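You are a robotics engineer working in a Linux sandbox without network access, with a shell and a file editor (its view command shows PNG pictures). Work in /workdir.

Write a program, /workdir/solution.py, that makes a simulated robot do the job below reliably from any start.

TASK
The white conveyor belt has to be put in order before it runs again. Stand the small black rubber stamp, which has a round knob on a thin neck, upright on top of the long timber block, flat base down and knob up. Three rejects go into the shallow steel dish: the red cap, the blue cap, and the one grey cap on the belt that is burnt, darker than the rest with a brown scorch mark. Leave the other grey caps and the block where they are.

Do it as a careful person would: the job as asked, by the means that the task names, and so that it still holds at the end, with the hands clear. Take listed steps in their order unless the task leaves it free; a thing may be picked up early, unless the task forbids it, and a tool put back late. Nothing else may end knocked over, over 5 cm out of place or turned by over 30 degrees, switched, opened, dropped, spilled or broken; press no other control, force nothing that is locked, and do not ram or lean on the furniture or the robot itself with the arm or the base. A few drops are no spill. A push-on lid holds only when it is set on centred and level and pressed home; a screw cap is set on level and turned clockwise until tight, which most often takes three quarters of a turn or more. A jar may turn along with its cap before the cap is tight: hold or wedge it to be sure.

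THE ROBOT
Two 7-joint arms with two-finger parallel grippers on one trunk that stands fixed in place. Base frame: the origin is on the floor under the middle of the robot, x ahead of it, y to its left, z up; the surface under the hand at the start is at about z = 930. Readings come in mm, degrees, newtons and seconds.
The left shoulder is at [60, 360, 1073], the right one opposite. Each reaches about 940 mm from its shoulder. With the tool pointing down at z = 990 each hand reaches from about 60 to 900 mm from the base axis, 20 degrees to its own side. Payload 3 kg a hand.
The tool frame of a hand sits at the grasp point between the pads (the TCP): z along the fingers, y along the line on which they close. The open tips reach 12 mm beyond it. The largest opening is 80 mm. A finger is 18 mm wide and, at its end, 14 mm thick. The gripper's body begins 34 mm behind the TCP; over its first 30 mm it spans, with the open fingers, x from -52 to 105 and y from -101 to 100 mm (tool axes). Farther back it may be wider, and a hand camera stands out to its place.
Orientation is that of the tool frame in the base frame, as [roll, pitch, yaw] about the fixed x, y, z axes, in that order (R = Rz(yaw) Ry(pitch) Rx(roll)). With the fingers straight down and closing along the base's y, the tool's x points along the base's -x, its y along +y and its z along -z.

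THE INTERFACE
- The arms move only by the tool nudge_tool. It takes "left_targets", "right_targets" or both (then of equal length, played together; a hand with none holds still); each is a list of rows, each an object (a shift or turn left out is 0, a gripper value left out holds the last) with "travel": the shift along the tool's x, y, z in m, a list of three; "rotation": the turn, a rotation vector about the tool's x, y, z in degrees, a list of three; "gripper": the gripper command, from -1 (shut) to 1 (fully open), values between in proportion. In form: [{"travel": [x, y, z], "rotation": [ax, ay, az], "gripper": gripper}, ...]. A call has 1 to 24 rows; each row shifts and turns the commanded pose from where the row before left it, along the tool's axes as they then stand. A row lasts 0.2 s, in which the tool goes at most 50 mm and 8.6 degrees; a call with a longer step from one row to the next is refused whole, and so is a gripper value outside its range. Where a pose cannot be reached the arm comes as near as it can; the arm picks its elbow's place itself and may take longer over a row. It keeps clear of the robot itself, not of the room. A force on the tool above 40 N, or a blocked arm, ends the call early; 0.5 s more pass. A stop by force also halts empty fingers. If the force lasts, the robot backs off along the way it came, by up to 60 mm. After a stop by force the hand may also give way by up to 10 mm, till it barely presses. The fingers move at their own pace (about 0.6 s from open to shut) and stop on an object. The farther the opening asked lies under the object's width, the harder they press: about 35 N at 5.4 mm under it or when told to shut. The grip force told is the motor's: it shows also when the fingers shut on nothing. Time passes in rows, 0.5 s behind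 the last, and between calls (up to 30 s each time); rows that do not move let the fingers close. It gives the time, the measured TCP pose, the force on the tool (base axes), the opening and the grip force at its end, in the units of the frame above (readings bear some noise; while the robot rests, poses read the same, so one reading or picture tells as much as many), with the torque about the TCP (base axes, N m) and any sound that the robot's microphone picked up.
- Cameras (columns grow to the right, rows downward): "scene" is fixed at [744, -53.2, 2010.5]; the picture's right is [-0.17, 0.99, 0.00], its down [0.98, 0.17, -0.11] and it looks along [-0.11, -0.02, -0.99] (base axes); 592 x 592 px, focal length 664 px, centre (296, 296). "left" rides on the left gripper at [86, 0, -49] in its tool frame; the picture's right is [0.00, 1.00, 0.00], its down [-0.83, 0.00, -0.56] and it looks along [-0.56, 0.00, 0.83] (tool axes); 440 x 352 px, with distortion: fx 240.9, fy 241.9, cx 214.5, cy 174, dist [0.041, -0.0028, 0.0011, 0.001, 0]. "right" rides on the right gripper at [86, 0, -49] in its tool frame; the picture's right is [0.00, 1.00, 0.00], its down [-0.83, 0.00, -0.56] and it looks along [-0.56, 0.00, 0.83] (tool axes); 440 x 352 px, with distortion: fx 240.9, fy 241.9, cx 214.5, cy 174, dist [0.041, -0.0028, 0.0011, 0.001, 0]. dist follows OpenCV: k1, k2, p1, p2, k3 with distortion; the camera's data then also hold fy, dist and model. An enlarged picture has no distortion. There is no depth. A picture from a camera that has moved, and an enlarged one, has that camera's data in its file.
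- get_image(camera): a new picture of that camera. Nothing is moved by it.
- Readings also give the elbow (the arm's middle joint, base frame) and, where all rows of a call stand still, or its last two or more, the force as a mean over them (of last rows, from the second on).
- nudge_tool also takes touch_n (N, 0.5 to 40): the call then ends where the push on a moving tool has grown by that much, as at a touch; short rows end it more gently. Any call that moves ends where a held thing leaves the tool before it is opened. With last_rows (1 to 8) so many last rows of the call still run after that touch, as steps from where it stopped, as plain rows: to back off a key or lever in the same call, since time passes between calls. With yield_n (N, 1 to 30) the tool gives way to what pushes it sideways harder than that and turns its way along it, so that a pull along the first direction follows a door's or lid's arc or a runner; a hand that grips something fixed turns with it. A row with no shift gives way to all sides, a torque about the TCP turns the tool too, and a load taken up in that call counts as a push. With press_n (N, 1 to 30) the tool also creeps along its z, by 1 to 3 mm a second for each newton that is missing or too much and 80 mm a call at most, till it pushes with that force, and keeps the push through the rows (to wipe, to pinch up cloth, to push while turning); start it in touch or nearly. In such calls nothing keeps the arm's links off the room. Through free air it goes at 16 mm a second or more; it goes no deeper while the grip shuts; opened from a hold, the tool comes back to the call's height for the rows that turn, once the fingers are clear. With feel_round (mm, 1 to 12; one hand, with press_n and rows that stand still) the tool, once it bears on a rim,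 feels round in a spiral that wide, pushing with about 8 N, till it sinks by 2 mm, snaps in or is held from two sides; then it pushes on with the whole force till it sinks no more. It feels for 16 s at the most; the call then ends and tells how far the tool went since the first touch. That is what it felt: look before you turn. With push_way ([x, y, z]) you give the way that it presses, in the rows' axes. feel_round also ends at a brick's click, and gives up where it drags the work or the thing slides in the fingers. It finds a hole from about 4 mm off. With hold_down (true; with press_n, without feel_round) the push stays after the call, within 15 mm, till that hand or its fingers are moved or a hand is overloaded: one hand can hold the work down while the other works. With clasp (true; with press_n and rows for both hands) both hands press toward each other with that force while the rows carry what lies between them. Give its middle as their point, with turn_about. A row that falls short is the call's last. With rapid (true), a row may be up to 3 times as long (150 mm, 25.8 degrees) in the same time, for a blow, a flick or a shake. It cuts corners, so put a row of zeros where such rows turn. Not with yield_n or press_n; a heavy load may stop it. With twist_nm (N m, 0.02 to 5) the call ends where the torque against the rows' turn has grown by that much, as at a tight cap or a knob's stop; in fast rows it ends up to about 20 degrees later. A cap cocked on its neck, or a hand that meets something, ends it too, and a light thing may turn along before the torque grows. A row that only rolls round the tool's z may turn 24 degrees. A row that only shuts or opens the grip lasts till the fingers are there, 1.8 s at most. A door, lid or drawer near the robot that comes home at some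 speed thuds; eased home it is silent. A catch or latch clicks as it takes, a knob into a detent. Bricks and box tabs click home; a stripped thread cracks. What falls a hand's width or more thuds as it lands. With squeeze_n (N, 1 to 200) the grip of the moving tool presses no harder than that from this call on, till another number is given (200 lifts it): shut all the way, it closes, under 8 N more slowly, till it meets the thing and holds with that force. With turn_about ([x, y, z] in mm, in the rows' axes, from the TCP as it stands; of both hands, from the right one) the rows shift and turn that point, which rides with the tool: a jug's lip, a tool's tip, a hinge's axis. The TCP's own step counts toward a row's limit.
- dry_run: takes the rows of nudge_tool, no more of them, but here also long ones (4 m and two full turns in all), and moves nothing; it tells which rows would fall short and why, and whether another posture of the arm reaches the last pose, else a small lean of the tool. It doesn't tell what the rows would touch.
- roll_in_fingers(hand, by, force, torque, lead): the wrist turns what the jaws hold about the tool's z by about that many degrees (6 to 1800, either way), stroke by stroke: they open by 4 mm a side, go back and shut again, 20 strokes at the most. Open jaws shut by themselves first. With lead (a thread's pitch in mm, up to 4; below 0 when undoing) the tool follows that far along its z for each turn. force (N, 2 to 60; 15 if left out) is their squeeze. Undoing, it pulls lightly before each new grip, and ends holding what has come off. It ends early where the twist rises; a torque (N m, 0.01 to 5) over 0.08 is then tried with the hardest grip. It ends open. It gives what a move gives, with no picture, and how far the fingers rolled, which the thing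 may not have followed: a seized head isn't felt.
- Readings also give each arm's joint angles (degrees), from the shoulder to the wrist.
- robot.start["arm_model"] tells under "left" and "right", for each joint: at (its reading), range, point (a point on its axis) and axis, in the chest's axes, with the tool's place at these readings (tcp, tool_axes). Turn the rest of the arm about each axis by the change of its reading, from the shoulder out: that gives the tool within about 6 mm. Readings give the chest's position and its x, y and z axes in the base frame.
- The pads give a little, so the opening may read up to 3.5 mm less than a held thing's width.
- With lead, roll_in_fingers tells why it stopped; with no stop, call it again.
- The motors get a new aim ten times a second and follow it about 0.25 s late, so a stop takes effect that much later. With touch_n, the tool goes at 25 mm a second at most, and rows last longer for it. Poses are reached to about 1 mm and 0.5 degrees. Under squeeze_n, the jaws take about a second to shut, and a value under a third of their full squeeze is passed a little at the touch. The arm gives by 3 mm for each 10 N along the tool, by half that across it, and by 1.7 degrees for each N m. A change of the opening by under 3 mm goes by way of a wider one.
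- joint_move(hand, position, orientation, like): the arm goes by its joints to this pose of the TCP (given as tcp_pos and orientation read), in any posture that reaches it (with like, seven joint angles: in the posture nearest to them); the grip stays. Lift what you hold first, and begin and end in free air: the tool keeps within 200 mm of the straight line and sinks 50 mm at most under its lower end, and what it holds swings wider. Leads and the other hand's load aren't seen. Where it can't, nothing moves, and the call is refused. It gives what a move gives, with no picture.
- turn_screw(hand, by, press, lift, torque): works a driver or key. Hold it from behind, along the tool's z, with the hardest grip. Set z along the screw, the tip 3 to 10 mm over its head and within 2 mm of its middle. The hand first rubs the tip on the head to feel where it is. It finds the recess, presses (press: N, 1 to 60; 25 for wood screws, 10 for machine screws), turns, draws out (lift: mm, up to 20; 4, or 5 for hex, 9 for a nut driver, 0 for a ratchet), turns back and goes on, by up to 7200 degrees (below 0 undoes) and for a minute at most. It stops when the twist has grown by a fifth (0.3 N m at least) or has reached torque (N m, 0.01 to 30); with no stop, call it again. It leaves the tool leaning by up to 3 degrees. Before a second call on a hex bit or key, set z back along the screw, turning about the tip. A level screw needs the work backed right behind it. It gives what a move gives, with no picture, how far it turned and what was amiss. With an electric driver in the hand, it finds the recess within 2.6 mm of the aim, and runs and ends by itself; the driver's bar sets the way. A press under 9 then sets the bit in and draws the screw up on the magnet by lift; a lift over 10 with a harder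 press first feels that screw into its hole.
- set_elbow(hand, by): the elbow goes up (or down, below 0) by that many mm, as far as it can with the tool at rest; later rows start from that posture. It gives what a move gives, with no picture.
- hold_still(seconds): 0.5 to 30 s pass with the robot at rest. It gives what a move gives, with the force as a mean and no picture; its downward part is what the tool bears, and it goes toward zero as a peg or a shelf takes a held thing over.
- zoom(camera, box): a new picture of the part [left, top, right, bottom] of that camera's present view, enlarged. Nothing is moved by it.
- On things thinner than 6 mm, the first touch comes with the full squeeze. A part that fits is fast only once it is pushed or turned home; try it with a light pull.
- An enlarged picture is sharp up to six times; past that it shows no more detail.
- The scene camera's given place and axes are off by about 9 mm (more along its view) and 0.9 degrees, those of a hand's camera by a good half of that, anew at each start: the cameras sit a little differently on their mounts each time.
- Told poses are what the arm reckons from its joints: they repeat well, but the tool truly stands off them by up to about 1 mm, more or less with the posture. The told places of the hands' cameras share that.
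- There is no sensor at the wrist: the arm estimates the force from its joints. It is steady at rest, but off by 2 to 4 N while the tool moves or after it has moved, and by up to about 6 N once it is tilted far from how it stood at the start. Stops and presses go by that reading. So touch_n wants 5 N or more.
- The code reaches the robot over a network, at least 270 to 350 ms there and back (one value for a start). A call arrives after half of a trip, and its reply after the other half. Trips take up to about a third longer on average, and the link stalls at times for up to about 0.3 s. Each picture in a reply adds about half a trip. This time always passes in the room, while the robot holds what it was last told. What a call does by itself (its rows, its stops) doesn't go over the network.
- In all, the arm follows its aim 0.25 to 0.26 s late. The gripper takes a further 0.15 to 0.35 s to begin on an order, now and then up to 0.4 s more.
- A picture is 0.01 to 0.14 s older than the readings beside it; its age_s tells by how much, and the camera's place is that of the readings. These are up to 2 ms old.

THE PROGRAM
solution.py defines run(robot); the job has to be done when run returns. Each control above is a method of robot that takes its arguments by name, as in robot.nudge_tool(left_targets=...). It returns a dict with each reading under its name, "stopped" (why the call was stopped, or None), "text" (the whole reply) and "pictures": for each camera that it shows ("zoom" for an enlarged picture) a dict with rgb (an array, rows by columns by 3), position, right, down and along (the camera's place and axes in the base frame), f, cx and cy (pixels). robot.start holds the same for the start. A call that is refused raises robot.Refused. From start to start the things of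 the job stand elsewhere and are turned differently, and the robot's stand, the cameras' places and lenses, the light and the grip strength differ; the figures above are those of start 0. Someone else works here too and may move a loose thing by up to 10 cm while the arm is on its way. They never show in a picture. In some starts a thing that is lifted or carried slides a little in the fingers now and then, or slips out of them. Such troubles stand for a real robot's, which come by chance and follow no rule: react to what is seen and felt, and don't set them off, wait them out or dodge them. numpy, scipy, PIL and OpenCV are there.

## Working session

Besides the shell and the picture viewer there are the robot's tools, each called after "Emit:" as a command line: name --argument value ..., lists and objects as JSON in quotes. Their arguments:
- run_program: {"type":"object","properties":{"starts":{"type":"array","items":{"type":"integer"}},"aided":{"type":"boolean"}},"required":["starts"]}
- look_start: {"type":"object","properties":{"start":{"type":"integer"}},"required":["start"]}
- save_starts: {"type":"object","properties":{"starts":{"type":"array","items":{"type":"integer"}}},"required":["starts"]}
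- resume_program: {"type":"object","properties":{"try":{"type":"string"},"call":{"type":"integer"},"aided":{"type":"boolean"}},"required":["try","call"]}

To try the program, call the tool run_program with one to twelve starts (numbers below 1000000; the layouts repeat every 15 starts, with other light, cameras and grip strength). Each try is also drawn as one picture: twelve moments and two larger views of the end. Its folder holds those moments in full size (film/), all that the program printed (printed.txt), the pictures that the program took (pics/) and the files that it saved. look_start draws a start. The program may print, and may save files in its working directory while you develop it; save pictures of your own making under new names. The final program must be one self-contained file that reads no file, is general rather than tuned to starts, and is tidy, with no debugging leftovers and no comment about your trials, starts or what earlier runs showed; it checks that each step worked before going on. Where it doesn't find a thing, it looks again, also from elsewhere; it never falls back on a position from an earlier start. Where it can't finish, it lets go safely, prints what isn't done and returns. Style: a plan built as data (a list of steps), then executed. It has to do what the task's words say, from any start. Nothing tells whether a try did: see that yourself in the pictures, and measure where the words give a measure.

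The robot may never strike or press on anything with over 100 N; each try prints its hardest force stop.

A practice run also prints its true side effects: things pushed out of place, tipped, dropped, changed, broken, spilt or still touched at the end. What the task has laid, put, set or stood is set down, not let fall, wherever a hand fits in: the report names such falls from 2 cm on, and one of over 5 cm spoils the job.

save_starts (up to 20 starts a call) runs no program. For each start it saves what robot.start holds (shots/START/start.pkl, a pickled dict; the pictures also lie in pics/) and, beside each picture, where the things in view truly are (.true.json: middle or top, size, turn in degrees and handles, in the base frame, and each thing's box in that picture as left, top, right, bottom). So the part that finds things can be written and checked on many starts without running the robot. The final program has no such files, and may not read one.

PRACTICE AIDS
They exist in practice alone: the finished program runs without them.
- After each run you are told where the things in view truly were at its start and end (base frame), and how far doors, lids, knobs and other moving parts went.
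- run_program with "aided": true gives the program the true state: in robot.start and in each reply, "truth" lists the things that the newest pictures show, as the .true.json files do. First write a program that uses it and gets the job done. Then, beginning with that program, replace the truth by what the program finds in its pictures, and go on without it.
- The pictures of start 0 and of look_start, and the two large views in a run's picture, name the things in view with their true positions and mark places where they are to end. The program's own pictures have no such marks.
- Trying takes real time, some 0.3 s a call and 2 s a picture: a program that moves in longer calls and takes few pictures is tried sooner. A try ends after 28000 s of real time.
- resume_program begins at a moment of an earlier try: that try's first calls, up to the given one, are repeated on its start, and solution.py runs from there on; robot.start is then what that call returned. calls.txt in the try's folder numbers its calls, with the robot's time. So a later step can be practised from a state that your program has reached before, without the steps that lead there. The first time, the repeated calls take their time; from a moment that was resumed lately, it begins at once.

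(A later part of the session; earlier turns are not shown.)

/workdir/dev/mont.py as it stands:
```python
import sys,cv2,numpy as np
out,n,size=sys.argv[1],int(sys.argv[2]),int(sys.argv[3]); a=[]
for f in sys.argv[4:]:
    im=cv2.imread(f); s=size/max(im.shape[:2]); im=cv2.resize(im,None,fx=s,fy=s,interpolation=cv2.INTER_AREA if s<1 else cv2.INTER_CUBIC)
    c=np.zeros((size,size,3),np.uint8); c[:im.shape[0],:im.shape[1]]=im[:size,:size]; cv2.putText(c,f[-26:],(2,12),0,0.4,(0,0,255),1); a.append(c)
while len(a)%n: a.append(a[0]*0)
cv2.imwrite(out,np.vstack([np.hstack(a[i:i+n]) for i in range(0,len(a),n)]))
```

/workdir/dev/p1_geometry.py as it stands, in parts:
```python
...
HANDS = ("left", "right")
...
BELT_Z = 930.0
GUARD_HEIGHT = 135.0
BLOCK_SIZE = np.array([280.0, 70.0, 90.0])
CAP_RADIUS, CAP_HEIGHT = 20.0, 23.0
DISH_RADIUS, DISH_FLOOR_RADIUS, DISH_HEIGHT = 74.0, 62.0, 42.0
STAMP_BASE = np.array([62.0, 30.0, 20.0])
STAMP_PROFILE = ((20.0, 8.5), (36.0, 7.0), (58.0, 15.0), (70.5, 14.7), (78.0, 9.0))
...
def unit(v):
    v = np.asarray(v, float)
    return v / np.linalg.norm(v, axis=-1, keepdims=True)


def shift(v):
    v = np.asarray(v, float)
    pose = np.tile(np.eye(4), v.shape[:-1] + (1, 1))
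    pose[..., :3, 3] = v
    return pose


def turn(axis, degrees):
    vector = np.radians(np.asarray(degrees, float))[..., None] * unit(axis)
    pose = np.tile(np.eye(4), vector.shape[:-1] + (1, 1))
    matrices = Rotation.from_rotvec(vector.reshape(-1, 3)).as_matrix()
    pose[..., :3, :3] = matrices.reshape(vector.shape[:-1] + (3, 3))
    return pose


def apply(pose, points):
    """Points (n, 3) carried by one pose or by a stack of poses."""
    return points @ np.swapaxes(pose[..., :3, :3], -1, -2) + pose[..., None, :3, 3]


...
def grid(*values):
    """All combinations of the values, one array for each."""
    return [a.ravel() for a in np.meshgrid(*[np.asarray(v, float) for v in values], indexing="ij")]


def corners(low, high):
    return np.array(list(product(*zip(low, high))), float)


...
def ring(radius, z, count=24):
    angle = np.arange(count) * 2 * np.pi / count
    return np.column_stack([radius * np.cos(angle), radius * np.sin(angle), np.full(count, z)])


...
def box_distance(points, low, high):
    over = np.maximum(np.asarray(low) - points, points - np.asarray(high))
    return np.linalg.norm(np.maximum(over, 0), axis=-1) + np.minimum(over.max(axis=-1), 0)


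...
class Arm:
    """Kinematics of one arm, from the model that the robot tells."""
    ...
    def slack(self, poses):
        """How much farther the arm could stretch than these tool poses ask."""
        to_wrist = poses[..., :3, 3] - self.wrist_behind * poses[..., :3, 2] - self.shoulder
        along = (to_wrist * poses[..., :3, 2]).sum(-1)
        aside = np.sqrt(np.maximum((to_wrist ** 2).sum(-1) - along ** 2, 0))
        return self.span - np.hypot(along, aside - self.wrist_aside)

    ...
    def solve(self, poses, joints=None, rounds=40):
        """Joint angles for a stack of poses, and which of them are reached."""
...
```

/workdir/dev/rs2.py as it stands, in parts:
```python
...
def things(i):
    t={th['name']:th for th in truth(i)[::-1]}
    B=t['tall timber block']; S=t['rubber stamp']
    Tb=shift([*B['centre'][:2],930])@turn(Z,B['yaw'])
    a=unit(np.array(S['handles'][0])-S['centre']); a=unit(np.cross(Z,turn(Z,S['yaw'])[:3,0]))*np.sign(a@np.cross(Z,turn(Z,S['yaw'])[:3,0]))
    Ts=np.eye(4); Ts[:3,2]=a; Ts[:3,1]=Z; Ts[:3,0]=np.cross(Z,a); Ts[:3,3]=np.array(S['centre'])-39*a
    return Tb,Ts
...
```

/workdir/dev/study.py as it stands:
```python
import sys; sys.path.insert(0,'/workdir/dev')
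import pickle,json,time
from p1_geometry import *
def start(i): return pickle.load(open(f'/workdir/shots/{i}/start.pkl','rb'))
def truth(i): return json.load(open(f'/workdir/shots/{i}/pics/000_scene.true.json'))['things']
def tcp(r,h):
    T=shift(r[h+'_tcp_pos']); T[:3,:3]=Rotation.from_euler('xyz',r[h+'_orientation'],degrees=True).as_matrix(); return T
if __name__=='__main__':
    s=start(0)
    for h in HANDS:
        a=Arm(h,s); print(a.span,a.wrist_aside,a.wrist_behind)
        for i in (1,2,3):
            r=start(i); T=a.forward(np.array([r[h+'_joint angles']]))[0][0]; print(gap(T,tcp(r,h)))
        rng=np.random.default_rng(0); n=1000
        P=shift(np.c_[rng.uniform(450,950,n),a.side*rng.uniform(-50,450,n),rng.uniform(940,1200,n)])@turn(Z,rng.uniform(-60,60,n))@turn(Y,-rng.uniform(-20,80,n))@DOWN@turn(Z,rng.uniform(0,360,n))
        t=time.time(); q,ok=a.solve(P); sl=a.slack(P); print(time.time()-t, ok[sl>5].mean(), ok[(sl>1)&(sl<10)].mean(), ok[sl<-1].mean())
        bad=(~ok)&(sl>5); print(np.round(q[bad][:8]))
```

Emit:
run_program --starts '[4]' --aided true

```text
start 4: the program ran to its end; ended at 54 s after 25 calls; force stops 0; side effects: none; picture: runs/006_start4/film.png
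truly, at the start (base frame, mm): rubber stamp middle [574.0, -99.0, 945.0], turned -3.0 degrees; tall timber block middle [579.0, -3.0, 976.0], turned -4.0 degrees; moulded cap middle [627.0, -95.0, 941.0], turned -118.0 degrees; steel parts dish middle [627.0, -444.0, 951.0], turned 73.0 degrees; moulded cap middle [704.0, 245.0, 941.0], turned -162.0 degrees; burnt cap middle [867.0, -233.0, 942.0], turned 150.0 degrees
truly, at the end (base frame, mm): rubber stamp middle [574.0, -99.0, 945.0], turned -3.0 degrees; tall timber block middle [579.0, -3.0, 976.0], turned -4.0 degrees; moulded cap middle [627.0, -95.0, 941.0], turned -118.0 degrees; steel parts dish middle [627.0, -444.0, 951.0], turned 73.0 degrees; moulded cap middle [704.0, 245.0, 941.0], turned -162.0 degrees; burnt cap middle [867.0, -233.0, 942.0], turned 150.0 degrees
truly, parts that move: conveyor emergency stop slides from 0 (shut) to 8 (open) mm: 0 at the start, 0 to 0 on the way, 0 at the end
left [ True] [-34. -37.  -0. 117.  -0. 101. -34.] [-33.1, -37.4, -0.4, 116.7, -0.3, 100.6, -33.4] (np.float64(0.5744562646537554), np.float64(0.1414213472624271)) 2.5 None
right [ True] [-34. -37.   0. 117.   0. 101. -34.] [-33.1, -37.3, -0.4, 116.6, -0.1, 100.6, -33.4] (np.float64(0.49999999999995454), np.float64(0.099999999999993)) 4.4 None
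left [ True] [ 21.  -4.   0.  93.   2. 100.  12.] [18.4, -3.7, 3.0, 93.3, 2.1, 100.0, 11.8] (np.float64(0.4123105625618184), np.float64(0.2883102007802704)) 8.3 None
left [ True] [  8.  17.   0.  73.  -0.  89. -82.] [7.7, 17.4, 0.3, 73.4, -0.2, 89.3, -81.9] (np.float64(1.1445523142259717), np.float64(0.14142134726242647)) 12.1 None
left [ True] [  25.    7.   -1.   89.   -5.   75. -150.] [20.3, 6.5, 3.8, 89.3, -5.5, 75.4, -150.3] (np.float64(1.1045361017187225), np.float64(0.3162277298936393)) 15.4 None
left [ True] [23. 34.  1. 50.  4. 96. 84.] [23.8, 34.1, -0.4, 50.4, 5.2, 96.0, 84.1] (np.float64(0.6324555320336916), np.float64(0.10000000000001677)) 22.6 None
left [ True] [20. 25.  0. 68.  0. 61. -0.] [20.0, 25.2, -0.4, 68.6, 0.4, 61.1, -0.4] (np.float64(0.911043357914428), np.float64(0.1414213472624312)) 26.1 None
left [ True] [-34. -37.  -0. 117.  -0. 101. -34.] [-33.0, -37.2, -0.6, 116.4, -0.2, 100.6, -33.7] (np.float64(1.593737745050925), np.float64(0.36055500081777736)) 29.7 None
right [ True] [ 21.  -4.   0.  93.   2. 100.  12.] [19.0, -3.7, 2.5, 93.3, 2.1, 100.0, 11.8] (np.float64(0.46904157598234053), np.float64(0.16292396363459302)) 32.3 None
right [ True] [  8.  17.  -0.  73.  -0.  89. -82.] [8.1, 17.4, -0.1, 73.4, -0.1, 89.3, -82.0] (np.float64(0.37416573867743363), np.float64(0.14142134726243702)) 36.1 None
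right [ True] [  25.    7.   -1.   89.   -5.   75. -150.] [18.6, 6.7, 5.7, 89.0, -5.7, 75.7, -150.2] (np.float64(0.6000000000000796), np.float64(0.3162277298936343)) 39.4 None
right [ True] [23. 34.  1. 50.  4. 96. 84.] [23.5, 34.2, 0.2, 50.3, 4.8, 95.9, 84.2] (np.float64(0.0), np.float64(0.14142134726242805)) 46.5 None
right [ True] [20. 25.  0. 68.  0. 61. -0.] [19.9, 25.4, -0.1, 68.2, 0.1, 61.5, -0.1] (np.float64(0.5830951894844871), np.float64(0.14142134726241873)) 50.2 None
right [ True] [-34. -37.   0. 117.   0. 101. -34.] [-32.9, -37.4, -0.5, 116.7, -0.2, 100.5, -33.5] (np.float64(0.5099019513592383), np.float64(0.2828426406755576)) 53.6 None
```

```bash
cd /workdir/runs/006_start4; ls pics/*.png | tail -11 | xargs python3 /workdir/dev/mont.py /tmp/a.png 4 330; python3 -c "
import pickle
s,d=pickle.load(open('survey.pkl','rb')); print(d[1][3].keys()); print(d[1][1]['position'], d[1][2]['left_tcp_pos'])"
```

```text
dict_keys(['stopped', 'text', 'taken', 'truth'])
[ 447.8  182.7 1318.7] [519.8, 170.3, 1260.2]
```

View /tmp/a.png

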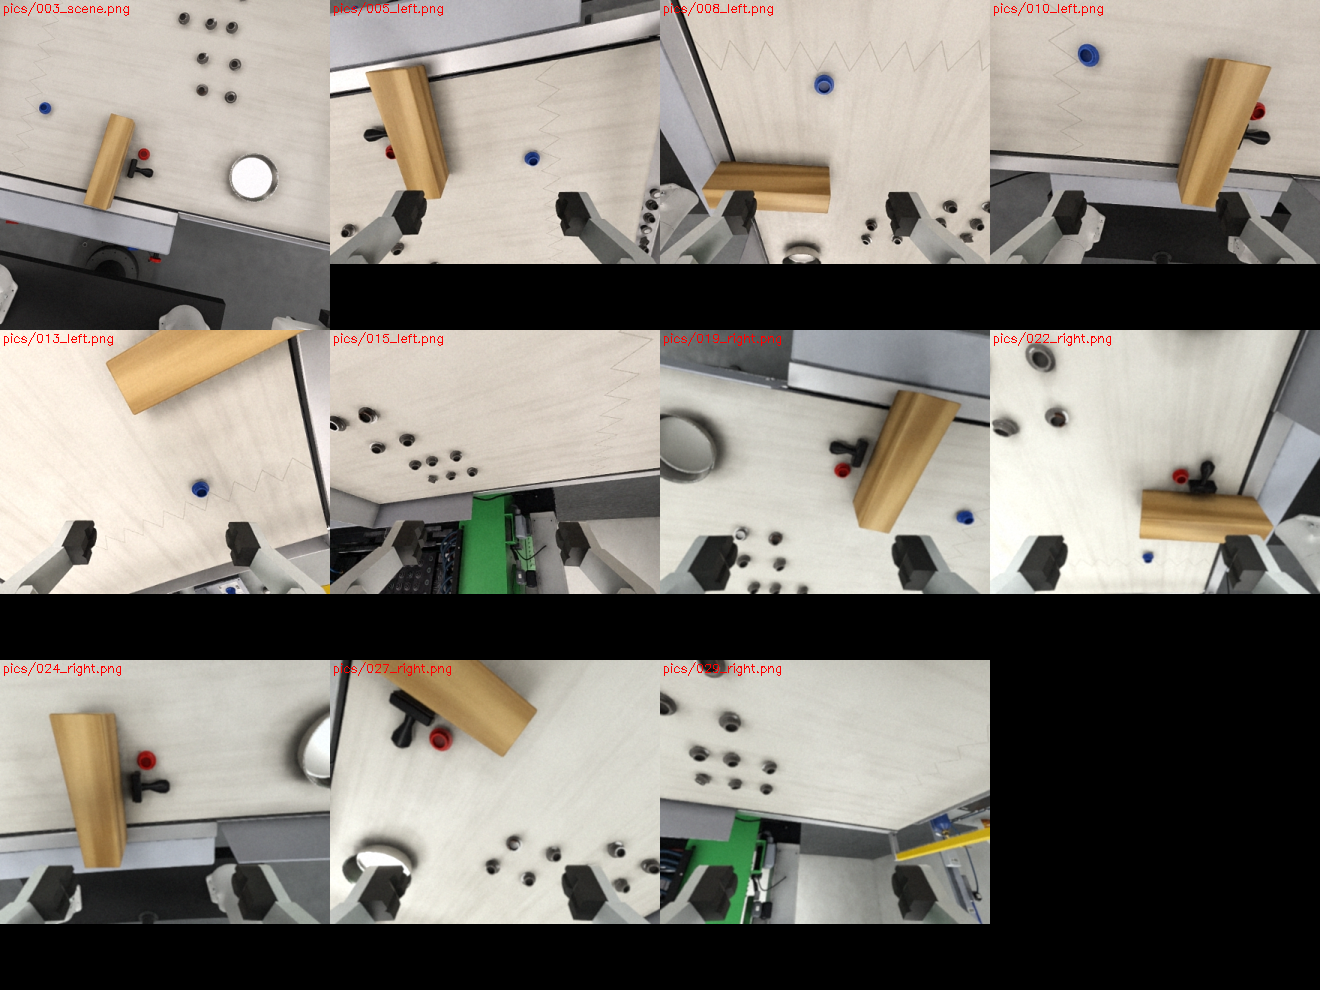

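```bash
cd /workdir && cat > dev/p2_world.py <<'EOF'
from p1_geometry import *


# ---------------------------------------------------------------- the things on the belt

def bevelled(low, high, bevel):
    return np.vstack([corners(np.add(low, bevel * (1 - axis)), np.subtract(high, bevel * (1 - axis)))
                      for axis in np.eye(3)])


BLOCK_BOX = (BLOCK_SIZE * [-0.5, -0.5, 0], BLOCK_SIZE * [0.5, 0.5, 1])
BASE_BOX = (STAMP_BASE * [-0.5, -0.5, 0], STAMP_BASE * [0.5, 0.5, 1])
STAMP_RINGS = [ring(radius, z, 16) for z, radius in STAMP_PROFILE]
DISH_POINTS = np.vstack([ring(DISH_RADIUS, DISH_HEIGHT, 48), ring(DISH_FLOOR_RADIUS, 0, 48)])

# Each shape is a list of convex parts, given by their corner points.
SHAPES = {
    "block": [bevelled(*BLOCK_BOX, 1.5)],
    "stamp": [bevelled(BASE_BOX[0] + 4 * Z, BASE_BOX[1], 2.0), corners((-29, -13, 0), (29, 13, 4)),
              np.vstack(STAMP_RINGS[:2]), np.vstack(STAMP_RINGS[1:])],
    "cap": [np.vstack([ring(19.5, -7.0), ring(19.5, -4.0)]), np.vstack([ring(13.0, -11.0), ring(13.0, 11.0)])],
    "dish": [DISH_POINTS],
}

# The ways in which a shape can rest on a level surface.
RESTS = {
    "block": {"flat": np.eye(4)},
    "stamp": {"lying": shift([0, 39, 15]) @ turn(X, 90),
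              "standing": np.eye(4),
              "propped": shift([-39, 0, 31]) @ turn(Y, 106)},
    "cap": {"flat": shift(11 * Z)},
    "dish": {"flat": np.eye(4)},
}


def stamp_distance(points):
    heights, radii = np.array(STAMP_PROFILE).T
    aside = np.hypot(points[..., 0], points[..., 1]) - np.interp(points[..., 2], heights, radii)
    section = np.stack([aside, points[..., 2]], axis=-1)
    return np.minimum(box_distance(points, *BASE_BOX), box_distance(section, (-99, heights[0]), (0, heights[-1])))


def cap_distance(points):
    section = np.stack([np.hypot(points[..., 0], points[..., 1]), points[..., 2]], axis=-1)
    return np.minimum(box_distance(section, (-99, -12), (CAP_RADIUS, 3)), box_distance(section, (-99, 0), (17, 15)))


def dish_distance(points):
    section = np.stack([np.hypot(points[..., 0], points[..., 1]) - DISH_FLOOR_RADIUS, points[..., 2]], axis=-1)
    wall = np.array([DISH_RADIUS - DISH_FLOOR_RADIUS, DISH_HEIGHT])
    share = np.clip(section @ wall / (wall @ wall), 0, 1)
    return np.linalg.norm(section - share[..., None] * wall, axis=-1) - 2


DISTANCES = {"block": lambda points: box_distance(points, *BLOCK_BOX), "stamp": stamp_distance,
             "cap": cap_distance, "dish": dish_distance}
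SPREAD = {"block": 175.0, "stamp": 85.0, "cap": 30.0, "dish": 90.0}
REJECTS = ("red cap", "blue cap", "burnt cap")


def shape_of(name):
    return name.split()[-1]


@dataclass
class Thing:
    shape: str
    pose: np.ndarray
    rest: str = "flat"
    quality: float = 0.0
    outline: np.ndarray = None

    @property
    def place(self):
        return self.pose[:3, 3]

    def distance(self, points):
        return DISTANCES[self.shape]((points - self.place) @ self.pose[:3, :3])


class World:
    """What is known of the belt and of the things on it."""

    def __init__(self):
        self.things = {}
        self.greys = []
        self.level = BELT_Z
        self.low, self.high = np.array([300.0, -900.0]), np.array([1400.0, 600.0])

    def on_belt(self, place, margin=0.0):
        return np.all((place[..., :2] > self.low + margin) & (place[..., :2] < self.high - margin), axis=-1)

    def in_dish(self, place):
        dish = self.things.get("dish")
        return dish is not None and np.linalg.norm((place - dish.place)[:2]) < DISH_FLOOR_RADIUS

    def clearance(self, spheres, skip=(), floor_slack=0.0):
        """The least gap between each set of spheres (..., n, 4) and all that stands about.

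        Whatever lies beyond the belt's edges counts as a guard of full height. The gap to the belt
        itself is told as floor_slack wider than it is.
        """
        points, radii = spheres[..., :3], spheres[..., 3]
        height = points[..., 2] - self.level
        inside = np.minimum(points[..., :2] - self.low, self.high - points[..., :2]).min(axis=-1)
        least = np.minimum(height + floor_slack, np.maximum(inside, height - GUARD_HEIGHT)) - radii
        named = [thing for name, thing in self.things.items() if name not in skip]
        low = height - radii < 240
        for thing in named + self.greys:
            near = low.copy()
            near[low] = np.abs(points[low][:, :2] - thing.place[:2]).max(axis=1) < SPREAD[thing.shape] + 40 + radii[low]
            least[near] = np.minimum(least[near], thing.distance(points[near]) - radii[near])
        return least.min(axis=-1)
EOF
cat > dev/p3_vision.py <<'EOF'
from p2_world import *


# ---------------------------------------------------------------- seeing

MOUNT_DOUBT = {"scene": np.array([9, 9, 14, 0.9, 0.9, 0.9]), "left": np.array([5, 5, 5, 0.5, 0.5, 0.5]),
               "right": np.array([5, 5, 5, 0.5, 0.5, 0.5])}
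BLOB_AREAS = {"block": (4000, 90000), "stamp": (900, 9000), "cap": (450, 3600)}


def sample(image, pixels):
    pixels = pixels.astype(np.float32)
    return cv2.remap(image, pixels[..., 0], pixels[..., 1], cv2.INTER_LINEAR)


def grown(mask, pixels):
    size = 2 * max(1, int(round(pixels))) + 1
    return cv2.dilate(mask.astype(np.uint8), cv2.getStructuringElement(cv2.MORPH_ELLIPSE, (size, size))) > 0


def hull_distance(corner_points, points):
    """Signed distance of plane points from the convex hull of the corner points."""
    hull = corner_points[cv2.convexHull(corner_points.astype(np.float32), returnPoints=False)[:, 0]]
    edges = np.roll(hull, -1, axis=0) - hull
    normals = np.column_stack([edges[:, 1], -edges[:, 0]]) / (np.linalg.norm(edges, axis=1, keepdims=True) + 1e-12)
    return (points @ normals.T - (hull * normals).sum(1)).max(axis=1)


class View:
    """One picture, free of distortion and balanced to the belt's white, with its camera."""

    def __init__(self, camera, picture, mount, level, robot_balls, finger_parts):
        self.camera, self.level = camera, level
        self.robot_balls, self.finger_parts = robot_balls, finger_parts
        self.told = shift(picture["position"])
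        axes = np.column_stack([picture["right"], picture["down"], picture["along"]])
        self.told[:3, :3] = Rotation.from_matrix(axes).as_matrix()
        self.focal = np.array([picture["f"], picture.get("fy", picture["f"])], float)
        self.centre = np.array([picture["cx"], picture["cy"]], float)
        self.rgb = np.asarray(picture["rgb"], np.float32)
        self.framed = np.ones(self.rgb.shape[:2], np.float32)
        if picture.get("dist") is not None:
            lens = np.array([[self.focal[0], 0, self.centre[0]], [0, self.focal[1], self.centre[1]], [0, 0, 1]])
            self.rgb, self.framed = (cv2.undistort(image, lens, np.array(picture["dist"], float))
                                     for image in (self.rgb, self.framed))
        self.framed[[0, -1]] = self.framed[:, [0, -1]] = 0
        self.set_mount(mount)
        self.mask_robot()
        self.balance()

    def set_mount(self, mount):
        error = shift(mount[:3])
        error[:3, :3] = Rotation.from_rotvec(mount[3:], degrees=True).as_matrix()
        self.pose = self.told @ error
        self.eye = self.pose[:3, 3]

    def local(self, points):
        return (points - self.eye) @ self.pose[:3, :3]

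    def project(self, points):
        local = self.local(points)
        return local[..., :2] / np.maximum(local[..., 2:], 5.0) * self.focal + self.centre

    def scale(self, point):
        """Pixels for each mm at this point."""
        return self.focal[0] / max(self.local(point)[2], 20.0)

    def ground(self, pixels, z):
        """Where the pixels' rays meet the level z."""
        flat = (np.asarray(pixels, float) - self.centre) / self.focal
        rays = np.concatenate([flat, np.ones(flat.shape[:-1] + (1,))], axis=-1) @ self.pose[:3, :3].T
        return self.eye + rays * (z - self.eye[2]) / np.minimum(rays[..., 2:], -1e-3)

    def paint(self, parts):
        mask = np.zeros(self.framed.shape, np.uint8)
        for part in parts:
            pixels = np.clip(self.project(part), -5000, 5000)
            cv2.fillConvexPoly(mask, cv2.convexHull(np.round(pixels * 8).astype(np.int32)), 1, shift=3)
        return mask > 0

    def silhouette(self, thing):
        return self.paint([apply(thing.pose, part) for part in SHAPES[thing.shape]])

    def mask_robot(self):
        covered = (self.paint(self.finger_parts) | (self.framed < 0.99)).astype(np.uint8)
        local = self.local(self.robot_balls[:, :3])
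        ahead = local[:, 2] > self.robot_balls[:, 3] + 40
        radii = (self.robot_balls[ahead, 3] + 10) * self.focal[0] / local[ahead, 2]
        for pixel, radius in zip(self.project(self.robot_balls[ahead, :3]), radii):
            if np.abs(pixel).max() < 20000:
                cv2.circle(covered, (int(pixel[0]), int(pixel[1])), int(radius), 1, -1)
        self.free = covered == 0

    def balance(self):
        rows, columns = np.nonzero(self.free[::3, ::3])
        pixels = np.column_stack([columns, rows]) * 3
        places = self.ground(pixels, self.level)
        ahead = (np.abs(places[:, 0] - 820) < 330) & (np.abs(places[:, 1] + 80) < 480)
        colours = self.rgb[::3, ::3][rows, columns]
        colours = colours[ahead] if ahead.sum() > 300 else colours
        pale = colours[colours.min(axis=1) >= np.percentile(colours.min(axis=1), 60)] if len(colours) else [[255] * 3]
        self.colour = cv2.GaussianBlur(self.rgb, (0, 0), 0.6) / np.maximum(np.median(pale, axis=0), 20).astype(np.float32)

    def cue(self, name):
        """The pixels that may belong to a kind of thing, and a map that rises across its edge."""
        red, green, blue = np.moveaxis(self.colour, 2, 0)
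        light, chroma = self.colour.mean(axis=2), np.ptp(self.colour, axis=2)
        reddish = (red - np.maximum(green, blue)) / (red + 0.15)
        if name == "red cap":
            return reddish > 0.33, red - green
        if name == "blue cap":
            return (blue - red) / (blue + 0.15) > 0.3, blue - red
        if name == "block":
            warm = (red - blue) / (red + blue + 0.1)
            return (warm > 0.15) & (warm < 0.6) & (reddish < 0.3), red - blue
        if name == "stamp":
            return (self.colour.max(axis=2) < 0.36) & (chroma < 0.1), -self.colour.max(axis=2)
        return (light < 0.6) & (chroma < 0.16), -light

    def behind(self, points, block):
        """Which of the points the block hides."""
        if block is None:
            return np.zeros(len(points), bool)
        way = points[:, None] + unit(self.eye - points)[:, None] * np.arange(8, 300, 5)[:, None]
        return block.distance(way).min(axis=1) < 2

    def sees(self, points, block=None):
        """Which of the points lie in plain view."""
        free = sample(self.free.astype(np.float32), self.project(points)[None])[0] > 0.99
        return free & (self.local(points)[:, 2] > 20) & ~self.behind(points, block)

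    def blobs(self, name, z):
        """Patches of the right colour and size, each with its place at the level z."""
        mask = self.cue(name)[0] & self.free
        mask = cv2.morphologyEx(mask.astype(np.uint8), cv2.MORPH_CLOSE, np.ones((3, 3), np.uint8))
        least, most = BLOB_AREAS[shape_of(name)]
        for contour in cv2.findContours(mask, cv2.RETR_EXTERNAL, cv2.CHAIN_APPROX_NONE)[0]:
            if len(contour) < 14:
                continue
            blob = cv2.drawContours(np.zeros_like(mask), [contour], 0, 1, -1) > 0
            middle = np.argwhere(blob).mean(axis=0)[::-1]
            place = self.ground(middle, z)
            facing = unit(self.local(place))[2]
            if least < blob.sum() * facing / self.scale(place) ** 2 < most:
                yield blob, contour[:, 0].astype(float), middle

    def outline(self, name, blob, contour, z, block):
        """The blob's true edge points as rays, without those where something covers it."""
        contour = contour[np.linspace(0, len(contour) - 1, min(len(contour), 120)).astype(int)]
        soft = cv2.GaussianBlur(blob.astype(np.float32), (0, 0), 1.5)
        outward = -np.column_stack([sample(cv2.Sobel(soft, -1, *way), contour[None])[0] for way in ((1, 0), (0, 1))])
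        outward /= np.linalg.norm(outward, axis=1, keepdims=True) + 1e-6
        steps = np.linspace(-2.0, 3.5, 12)
        line = contour[:, None] + outward[:, None] * steps[:, None]
        fall = np.maximum(-np.diff(sample(self.cue(name)[1], line), axis=1), 0) ** 3 + 1e-12
        edge = contour + outward * (fall @ (steps[1:] + steps[:-1]) / 2 / fall.sum(axis=1))[:, None]
        return (edge[self.sees(self.ground(line[:, -1], z), block)] - self.centre) / self.focal

    def misfit(self, shape, pose, outline):
        """How far the edge points lie outside the shape's silhouette, in mm."""
        parts = [self.local(apply(pose, part)) for part in SHAPES[shape]]
        flat = [part[:, :2] / np.maximum(part[:, 2:], 5.0) for part in parts]
        return np.min([hull_distance(part, outline) for part in flat], axis=0) * parts[0][:, 2].mean()

    def fit(self, shape, outline, pose_of, guesses, rounds=25):
        """The pose, among those that pose_of makes from numbers, whose silhouette suits the outline."""
        def errors(numbers):
            return self.misfit(shape, pose_of(numbers), outline)

        guesses = sorted(guesses, key=lambda numbers: np.abs(errors(numbers)).mean())[:3]
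        rough = [least_squares(errors, guess, loss="soft_l1", f_scale=3, max_nfev=rounds) for guess in guesses]
        best = min(rough, key=lambda result: result.cost)
        return pose_of(least_squares(errors, best.x, loss="cauchy", max_nfev=rounds).x)

    def rate(self, thing, blob, block):
        """How well a fitted thing explains a blob, from 0 to 1."""
        shown = self.sees(apply(thing.pose, np.vstack(SHAPES[thing.shape])), block).mean()
        model = self.silhouette(thing) & self.free
        margin = 2 * self.scale(thing.place)
        filled = (model & grown(blob, margin)).sum() / max(model.sum(), 1)
        spilt = (blob & ~grown(model, margin)).sum() / blob.sum()
        limit = max(1.5, 0.8 / self.scale(thing.place))
        snug = (np.abs(self.misfit(thing.shape, thing.pose, thing.outline)) < limit).mean()
        return filled * (1 - spilt) * (0.5 + 0.5 * snug) * min(1.0, 0.3 + shown)

    def find(self, name, world):
        """All things of this kind that the picture shows on the belt, the likeliest first."""
        shape, block = shape_of(name), world.things.get("block")
        cover = None if name == "block" else block
        tall = {"block": 60.0, "stamp": 18.0, "cap": 11.0}[shape]
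        found = []
        for blob, contour, middle in self.blobs(name, world.level + tall):
            levels = [world.level]
            if cover is not None and block.distance(self.ground(middle, world.level + BLOCK_SIZE[2] + tall)) < 50:
                levels.append(world.level + BLOCK_SIZE[2])
            fits = []
            for level, (rest, resting) in product(levels, RESTS[shape].items()):
                place = self.ground(middle, level + tall + 12 * (rest == "standing"))
                if not world.on_belt(place, -20) or np.linalg.norm(place - self.eye) > 1500:
                    continue
                outline = self.outline(name, blob, contour, level + tall, cover)
                if len(outline) < 12:
                    continue
                turns = [[]] if shape == "cap" else [[angle] for angle in range(0, 360 if shape == "stamp" else 180, 20)]
                pose = self.fit(shape, outline, lambda v: shift([v[0], v[1], level]) @ turn(Z, sum(v[2:])) @ resting,
                                [np.r_[place[:2], angle] for angle in turns])
                thing = Thing(shape, pose, rest, outline=outline)
                foot = apply(pose @ np.linalg.inv(resting), np.array([[0, 0, 1.0]]))[0]
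                if cover is None or (block.distance(foot) < 3) == (level > world.level):
                    thing.quality = self.rate(thing, blob, cover)
                    fits.append(thing)
            if fits:
                found.append(max(fits, key=lambda thing: thing.quality))
        return sorted((thing for thing in found if thing.quality > 0.5), key=lambda thing: -thing.quality)

    def from_above(self, image, low, high, z, step):
        """The image as if seen from straight above at the level z; rows run along x, columns along y."""
        xs, ys = np.arange(low[0], high[0], step), np.arange(low[1], high[1], step)
        points = np.column_stack(grid(xs, ys, [z])).reshape(len(xs), len(ys), 3)
        pixels = self.project(points)
        seen = (sample(self.free.astype(np.float32), pixels) > 0.99) & (self.local(points)[..., 2] > 20)
        return sample(image, pixels), seen

    def find_dish(self, world):
        """The dish, known by the circle of its rim."""
        step = 2.0
        low = world.low - 60
        light, seen = self.from_above(self.colour.mean(axis=2), low, world.high, world.level + DISH_HEIGHT - 1, step)
        light = cv2.GaussianBlur(light, (0, 0), 0.8)
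        slope = cv2.Sobel(light, -1, 0, 1) + 1j * cv2.Sobel(light, -1, 1, 0)
        edges = slope ** 2 / (np.abs(slope) ** 2 + 0.15 ** 2) * ~grown(~seen, 2)
        offsets = np.arange(-45, 46) * step
        spot = offsets[:, None] + 1j * offsets[None] + 1e-9
        circle = np.exp(-0.5 * ((np.abs(spot) - DISH_RADIUS) / 1.5) ** 2)
        kernel = circle / circle.sum() * (spot / np.abs(spot)) ** 2
        score = sum(cv2.filter2D(part(edges).astype(np.float32), -1, part(kernel).astype(np.float32))
                    for part in (np.real, np.imag))
        peak = np.array(np.unravel_index(score[3:-3, 3:-3].argmax(), score[3:-3, 3:-3].shape)) + 3
        patch = score[peak[0] - 3:peak[0] + 4, peak[1] - 3:peak[1] + 4]
        weight = np.maximum(patch - 0.8 * patch.max(), 0) + 1e-9
        place = low + step * (peak + np.array([weight.sum(axis=1), weight.sum(axis=0)]) @ np.arange(-3, 4) / weight.sum())
        dish = Thing("dish", shift([*place, world.level]), quality=float(patch.max()))
        return [dish] if dish.quality > 0.5 and world.on_belt(dish.place, 30) else []

    def scorch(self, cap):
        """The brown area on a cap, in square mm."""
        red, green, blue = np.moveaxis(self.colour, 2, 0)
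        brown = (red - green > 0.035 + 0.12 * red) & (red - blue > 0.05 + 0.2 * red) & (red < 0.6) & (green > 0.4 * red)
        return (brown & self.silhouette(cap) & self.free).sum() / self.scale(cap.place) ** 2


def calibrate(sightings, things, mounts, level):
    """Fit the cameras' mounts, the belt's level and the things' places to all sightings at once."""
    names, cameras = sorted(things), sorted(mounts)
    doubt = np.concatenate([MOUNT_DOUBT[camera] for camera in cameras] + [[2.0]] + [[60.0, 60.0, 20.0]] * len(names))
    first = 6 * len(cameras)

    def unpack(numbers):
        values = numbers * doubt
        moves = values[first + 1:].reshape(-1, 3)
        poses = {name: shift(things[name].place + [dx, dy, values[first]]) @ turn(Z, angle)
                 @ shift(-things[name].place) @ things[name].pose for name, (dx, dy, angle) in zip(names, moves)}
        return dict(zip(cameras, values[:first].reshape(-1, 6))), poses, level + values[first]

    def errors(numbers, softness):
        fitted, poses, _ = unpack(numbers)
        parts = [numbers]
        for view, name, thing in sightings:
            view.set_mount(fitted[view.camera])
            off = view.misfit(thing.shape, poses[name], thing.outline)
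            weight = np.sqrt((24 if name == "block" else 8) / len(off))
            parts.append(weight * np.sign(off) * softness * np.sqrt(np.log1p((off / softness) ** 2)))
        return np.concatenate(parts)

    numbers = np.r_[np.concatenate([mounts[camera] for camera in cameras]), np.zeros(len(doubt) - first)] / doubt
    for softness in (12.0, 3.0, 1.0):
        numbers = least_squares(errors, numbers, args=(softness,), max_nfev=8).x
    errors(numbers, 1.0)
    return unpack(numbers)


def belt_edges(views, world, step=3.0):
    """The belt's extent: walking out from the things, where the plain white ends."""
    low, high = np.array([200.0, -1000.0]), np.array([1500.0, 800.0])
    white = seen = 0.0
    for view in views:
        plain = (view.colour.mean(axis=2) > 0.62) & (np.ptp(view.colour, axis=2) < 0.12)
        plain, visible = view.from_above(plain.astype(np.float32), low, high, world.level, step)
        white, seen = white + plain * visible, seen + visible
    start = ((np.mean([thing.place[:2] for thing in world.things.values()], axis=0) - low) / step).astype(int)
    edges = np.empty((2, 2))
    for axis, half in ((0, 160), (1, 70)):
        band = np.arange(max(start[1 - axis] - half, 0), min(start[1 - axis] + half, seen.shape[1 - axis]))
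        count = seen.take(band, 1 - axis).sum(axis=1 - axis)
        share = white.take(band, 1 - axis).sum(axis=1 - axis) / np.maximum(count, 1)
        ends = np.flatnonzero((share < 0.3) | (count < 10))
        before, after = ends[ends < start[axis]], ends[ends > start[axis]]
        edges[:, axis] = before.max(initial=0), after.min(initial=len(share))
    return low + step * edges[0], low + step * edges[1]
EOF
cat > solution.py <<'EOF'
import sys; sys.path.insert(0,'/workdir/dev')
from study import *
def hand_pose(p,heading,lean): return shift(p)@turn(Z,heading)@turn(Y,-lean)@turn(Y,180)
SURVEY=(((700,20,1230),60,-10),((560,130,1270),-10,-10),((700,190,1250),-90,-10),((800,90,1250),-175,-30))
def run(robot):
    s=robot.start; arms={h:Arm(h,s) for h in HANDS}; data=[]
    def go(h,T):
        q,ok=arms[h].solve(T[None])
        try:
            r=robot.joint_move(hand=h,position=T[:3,3].tolist(),orientation=Rotation.from_matrix(T[:3,:3]).as_euler('xyz',degrees=True).tolist(),like=q[0].tolist())
            return r
        except robot.Refused as e: print('refused',h,ok,np.round(q[0]),e)
    def shot(cam,r):
        g=robot.get_image(camera=cam); data.append((cam,g['pictures'][cam],{k:v for k,v in r.items() if k!='pictures'},{k:v for k,v in g.items() if k!='pictures'}))
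    park=lambda h: go(h,hand_pose((330,540*arms[h].side,1320),0,0))
    for h in HANDS: r=park(h)
    shot('scene',r)
    for h in HANDS:
        k=arms[h].side
        for p,hd,ln in SURVEY:
            r=go(h,hand_pose((p[0],p[1]*k,p[2]),hd*k,ln))
            if r: shot(h,r)
        if h=='left': park(h)
    pickle.dump((s,data),open('survey.pkl','wb'))
EOF
cd dev; python3 -c "
import sys; sys.path.insert(0,'/workdir')
from solution import *
a=Arm('left',start(0))
P=np.array([hand_pose(*x) for x in SURVEY]); print(a.slack(P)); q,ok=a.solve(P); print(q.round(),ok)"
```

```text
[-14.5470941   70.49847353  19.768635    26.20342059]
[[  22.   50.   11.   20.    1.  110.   90.]
 [  23.    7.    0.   78.    2.  104.   14.]
 [  19.   27.   -2.   54.   -9.  102.  -74.]
 [  25.   31.   -4.   58.  -13.   65. -150.]] [False  True  True  True]
```

```bash
cd /workdir && sed -i 's/((700,20,1230),60,-10)/((660,20,1210),60,-8)/' solution.py && cd dev && python3 -c "
from solution import *
a=Arm('left',start(0))
P=np.array([hand_pose(*x) for x in SURVEY]); print(a.slack(P))"
```

```text
[26.63636216 70.49847353 19.768635   26.20342059]
```

Emit:
run_program --starts '[0,1,2,3,4,5,6,7]' --aided true

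```text
start 0: the program ran to its end; ended at 40 s after 20 calls; force stops 0; side effects: none; picture: runs/007_start0/film.png
truly, at the start (base frame, mm): rubber stamp middle [769.0, 129.0, 945.0], turned -171.0 degrees; tall timber block middle [785.0, 34.0, 975.0], turned -171.0 degrees; moulded cap middle [697.0, -118.0, 941.0], turned 37.0 degrees; steel parts dish middle [472.0, -367.0, 951.0], turned 146.0 degrees; moulded cap middle [548.0, 214.0, 941.0], turned -95.0 degrees; burnt cap middle [717.0, -283.0, 942.0], turned 150.0 degrees; moulded cap middle [713.0, -377.0, 942.0], turned 170.0 degrees
truly, at the end (base frame, mm): rubber stamp middle [769.0, 129.0, 945.0], turned -171.0 degrees; tall timber block middle [785.0, 34.0, 975.0], turned -171.0 degrees; moulded cap middle [697.0, -118.0, 941.0], turned 37.0 degrees; steel parts dish middle [472.0, -367.0, 951.0], turned 146.0 degrees; moulded cap middle [548.0, 214.0, 941.0], turned -95.0 degrees; burnt cap middle [717.0, -283.0, 942.0], turned 150.0 degrees; moulded cap middle [933.0, -176.0, 942.0], turned 110.0 degrees; moulded cap middle [819.0, -262.0, 942.0], turned 85.0 degrees; moulded cap middle [935.0, -266.0, 942.0], turned 95.0 degrees; moulded cap middle [1045.0, -174.0, 942.0], turned 160.0 degrees; moulded cap middle [820.0, -369.0, 942.0], turned 125.0 degrees; moulded cap middle [937.0, -334.0, 942.0], turned 105.0 degrees; moulded cap middle [713.0, -377.0, 942.0], turned 170.0 degrees; moulded cap middle [1047.0, -262.0, 942.0], turned 80.0 degrees

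start 1: the program ran to its end; ended at 39 s after 20 calls; force stops 0; side effects: none; picture: runs/007_start1/film.png
truly, at the start (base frame, mm): rubber stamp middle [985.0, 99.0, 945.0], turned 41.0 degrees; tall timber block middle [921.0, 172.0, 975.0], turned 41.0 degrees; moulded cap middle [796.0, -9.0, 941.0], turned -47.0 degrees; steel parts dish middle [718.0, -200.0, 951.0], turned -9.0 degrees; moulded cap middle [707.0, 72.0, 941.0], turned -71.0 degrees; burnt cap middle [867.0, -233.0, 942.0], turned 150.0 degrees
truly, at the end (base frame, mm): rubber stamp middle [985.0, 99.0, 945.0], turned 41.0 degrees; tall timber block middle [921.0, 172.0, 975.0], turned 41.0 degrees; moulded cap middle [796.0, -9.0, 941.0], turned -47.0 degrees; steel parts dish middle [718.0, -200.0, 951.0], turned -9.0 degrees; moulded cap middle [707.0, 72.0, 941.0], turned -71.0 degrees; burnt cap middle [867.0, -233.0, 942.0], turned 150.0 degrees; moulded cap middle [969.0, -212.0, 942.0], turned 85.0 degrees; moulded cap middle [863.0, -327.0, 942.0], turned 170.0 degrees; moulded cap middle [970.0, -318.0, 942.0], turned 125.0 degrees; moulded cap middle [1083.0, -126.0, 942.0], turned 110.0 degrees; moulded cap middle [1085.0, -215.0, 942.0], turned 95.0 degrees

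start 2: the program ran to its end; ended at 39 s after 20 calls; force stops 0; side effects: none; picture: runs/007_start2/film.png
truly, at the start (base frame, mm): rubber stamp middle [878.0, -122.0, 945.0], turned 13.0 degrees; tall timber block middle [857.0, -27.0, 975.0], turned 13.0 degrees; moulded cap middle [640.0, -77.0, 941.0], turned -120.0 degrees; steel parts dish middle [500.0, -457.0, 951.0], turned -4.0 degrees; moulded cap middle [636.0, 217.0, 941.0], turned -27.0 degrees; burnt cap middle [817.0, -283.0, 942.0], turned 150.0 degrees
truly, at the end (base frame, mm): rubber stamp middle [878.0, -122.0, 945.0], turned 13.0 degrees; tall timber block middle [857.0, -27.0, 975.0], turned 13.0 degrees; moulded cap middle [640.0, -77.0, 941.0], turned -120.0 degrees; steel parts dish middle [500.0, -457.0, 951.0], turned -4.0 degrees; moulded cap middle [636.0, 217.0, 941.0], turned -27.0 degrees; burnt cap middle [817.0, -283.0, 942.0], turned 150.0 degrees; moulded cap middle [919.0, -262.0, 942.0], turned 85.0 degrees; moulded cap middle [1033.0, -177.0, 942.0], turned 110.0 degrees; moulded cap middle [813.0, -377.0, 942.0], turned 170.0 degrees; moulded cap middle [1035.0, -266.0, 942.0], turned 95.0 degrees; moulded cap middle [920.0, -369.0, 942.0], turned 125.0 degrees

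start 3: the program ran to its end; ended at 40 s after 20 calls; force stops 0; side effects: none; picture: runs/007_start3/film.png
truly, at the start (base frame, mm): rubber stamp middle [758.0, -36.0, 945.0], turned -62.0 degrees; tall timber block middle [843.0, 10.0, 975.0], turned -62.0 degrees; moulded cap middle [567.0, -153.0, 941.0], turned -78.0 degrees; steel parts dish middle [510.0, -337.0, 951.0], turned -50.0 degrees; moulded cap middle [475.0, 155.0, 941.0], turned -75.0 degrees; burnt cap middle [717.0, -283.0, 942.0], turned 150.0 degrees; moulded cap middle [713.0, -377.0, 942.0], turned 170.0 degrees
truly, at the end (base frame, mm): rubber stamp middle [758.0, -36.0, 945.0], turned -62.0 degrees; tall timber block middle [843.0, 10.0, 975.0], turned -62.0 degrees; moulded cap middle [567.0, -153.0, 941.0], turned -78.0 degrees; steel parts dish middle [510.0, -337.0, 951.0], turned -50.0 degrees; moulded cap middle [475.0, 155.0, 941.0], turned -75.0 degrees; burnt cap middle [717.0, -283.0, 942.0], turned 150.0 degrees; moulded cap middle [933.0, -176.0, 942.0], turned 110.0 degrees; moulded cap middle [819.0, -262.0, 942.0], turned 85.0 degrees; moulded cap middle [935.0, -265.0, 942.0], turned 95.0 degrees; moulded cap middle [1045.0, -174.0, 942.0], turned 160.0 degrees; moulded cap middle [820.0, -368.0, 942.0], turned 125.0 degrees; moulded cap middle [937.0, -334.0, 942.0], turned 105.0 degrees; moulded cap middle [713.0, -377.0, 942.0], turned 170.0 degrees; moulded cap middle [1047.0, -262.0, 942.0], turned 80.0 degrees

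start 4: the program ran to its end; ended at 41 s after 20 calls; force stops 0; side effects: none; picture: runs/007_start4/film.png
truly, at the start (base frame, mm): rubber stamp middle [574.0, -99.0, 945.0], turned -3.0 degrees; tall timber block middle [579.0, -3.0, 976.0], turned -4.0 degrees; moulded cap middle [627.0, -95.0, 941.0], turned -118.0 degrees; steel parts dish middle [627.0, -444.0, 951.0], turned 73.0 degrees; moulded cap middle [704.0, 245.0, 941.0], turned -162.0 degrees; burnt cap middle [867.0, -233.0, 942.0], turned 150.0 degrees
truly, at the end (base frame, mm): rubber stamp middle [574.0, -99.0, 945.0], turned -3.0 degrees; tall timber block middle [579.0, -3.0, 976.0], turned -4.0 degrees; moulded cap middle [627.0, -95.0, 941.0], turned -118.0 degrees; steel parts dish middle [627.0, -444.0, 951.0], turned 73.0 degrees; moulded cap middle [704.0, 245.0, 941.0], turned -162.0 degrees; burnt cap middle [867.0, -233.0, 942.0], turned 150.0 degrees; moulded cap middle [969.0, -212.0, 942.0], turned 85.0 degrees; moulded cap middle [863.0, -327.0, 942.0], turned 170.0 degrees; moulded cap middle [970.0, -318.0, 942.0], turned 125.0 degrees; moulded cap middle [1083.0, -126.0, 942.0], turned 110.0 degrees; moulded cap middle [1085.0, -215.0, 942.0], turned 95.0 degrees

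start 5: the program ran to its end; ended at 38 s after 20 calls; force stops 0; side effects: none; picture: runs/007_start5/film.png
truly, at the start (base frame, mm): rubber stamp middle [994.0, 147.0, 945.0], turned 64.0 degrees; tall timber block middle [907.0, 190.0, 975.0], turned 64.0 degrees; moulded cap middle [612.0, -87.0, 941.0], turned 46.0 degrees; steel parts dish middle [598.0, -373.0, 951.0], turned 51.0 degrees; moulded cap middle [573.0, 50.0, 941.0], turned -70.0 degrees; burnt cap middle [817.0, -283.0, 942.0], turned 150.0 degrees
truly, at the end (base frame, mm): rubber stamp middle [994.0, 147.0, 945.0], turned 64.0 degrees; tall timber block middle [907.0, 190.0, 975.0], turned 64.0 degrees; moulded cap middle [612.0, -87.0, 941.0], turned 46.0 degrees; steel parts dish middle [598.0, -373.0, 951.0], turned 51.0 degrees; moulded cap middle [573.0, 50.0, 941.0], turned -70.0 degrees; burnt cap middle [817.0, -283.0, 942.0], turned 150.0 degrees; moulded cap middle [919.0, -262.0, 942.0], turned 85.0 degrees; moulded cap middle [1033.0, -176.0, 942.0], turned 110.0 degrees; moulded cap middle [813.0, -377.0, 942.0], turned 170.0 degrees; moulded cap middle [1035.0, -265.0, 942.0], turned 95.0 degrees; moulded cap middle [920.0, -368.0, 942.0], turned 125.0 degrees

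start 6: the program ran to its end; ended at 38 s after 20 calls; force stops 0; side effects: none; picture: runs/007_start6/film.png
truly, at the start (base frame, mm): rubber stamp middle [686.0, 61.0, 945.0], turned 169.0 degrees; tall timber block middle [667.0, -34.0, 975.0], turned 169.0 degrees; moulded cap middle [730.0, -175.0, 941.0], turned 6.0 degrees; steel parts dish middle [760.0, -487.0, 951.0], turned 94.0 degrees; moulded cap middle [928.0, 191.0, 941.0], turned -17.0 degrees; burnt cap middle [917.0, -283.0, 942.0], turned 150.0 degrees
truly, at the end (base frame, mm): rubber stamp middle [686.0, 61.0, 945.0], turned 169.0 degrees; tall timber block middle [667.0, -34.0, 975.0], turned 169.0 degrees; moulded cap middle [730.0, -175.0, 941.0], turned 6.0 degrees; steel parts dish middle [760.0, -487.0, 951.0], turned 94.0 degrees; moulded cap middle [928.0, 191.0, 941.0], turned -17.0 degrees; burnt cap middle [917.0, -283.0, 942.0], turned 150.0 degrees; moulded cap middle [1019.0, -262.0, 942.0], turned 85.0 degrees; moulded cap middle [913.0, -377.0, 942.0], turned 170.0 degrees

start 7: the program ran to its end; ended at 37 s after 20 calls; force stops 0; side effects: none; picture: runs/007_start7/film.png
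truly, at the start (base frame, mm): rubber stamp middle [820.0, 272.0, 945.0], turned -118.0 degrees; tall timber block middle [905.0, 226.0, 975.0], turned -118.0 degrees; moulded cap middle [605.0, 103.0, 941.0], turned -72.0 degrees; steel parts dish middle [682.0, -361.0, 951.0], turned -159.0 degrees; moulded cap middle [685.0, 144.0, 941.0], turned -87.0 degrees; burnt cap middle [867.0, -233.0, 942.0], turned 150.0 degrees; conveyor emergency stop middle [301.0, -202.0, 870.0], slid to 0.0 (shut 0.0, open 8.0)
truly, at the end (base frame, mm): rubber stamp middle [820.0, 272.0, 945.0], turned -118.0 degrees; tall timber block middle [905.0, 226.0, 975.0], turned -118.0 degrees; moulded cap middle [605.0, 103.0, 941.0], turned -72.0 degrees; steel parts dish middle [682.0, -361.0, 951.0], turned -159.0 degrees; moulded cap middle [685.0, 144.0, 941.0], turned -87.0 degrees; burnt cap middle [867.0, -233.0, 942.0], turned 150.0 degrees; moulded cap middle [969.0, -212.0, 942.0], turned 85.0 degrees; moulded cap middle [863.0, -327.0, 942.0], turned 170.0 degrees; moulded cap middle [970.0, -319.0, 942.0], turned 125.0 degrees; moulded cap middle [1083.0, -127.0, 942.0], turned 110.0 degrees; moulded cap middle [1085.0, -216.0, 942.0], turned 95.0 degrees
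truly, parts that move: conveyor emergency stop slides from 0 (shut) to 8 (open) mm: 0 at the start, 0 to 0 on the way, 0 at the end
```

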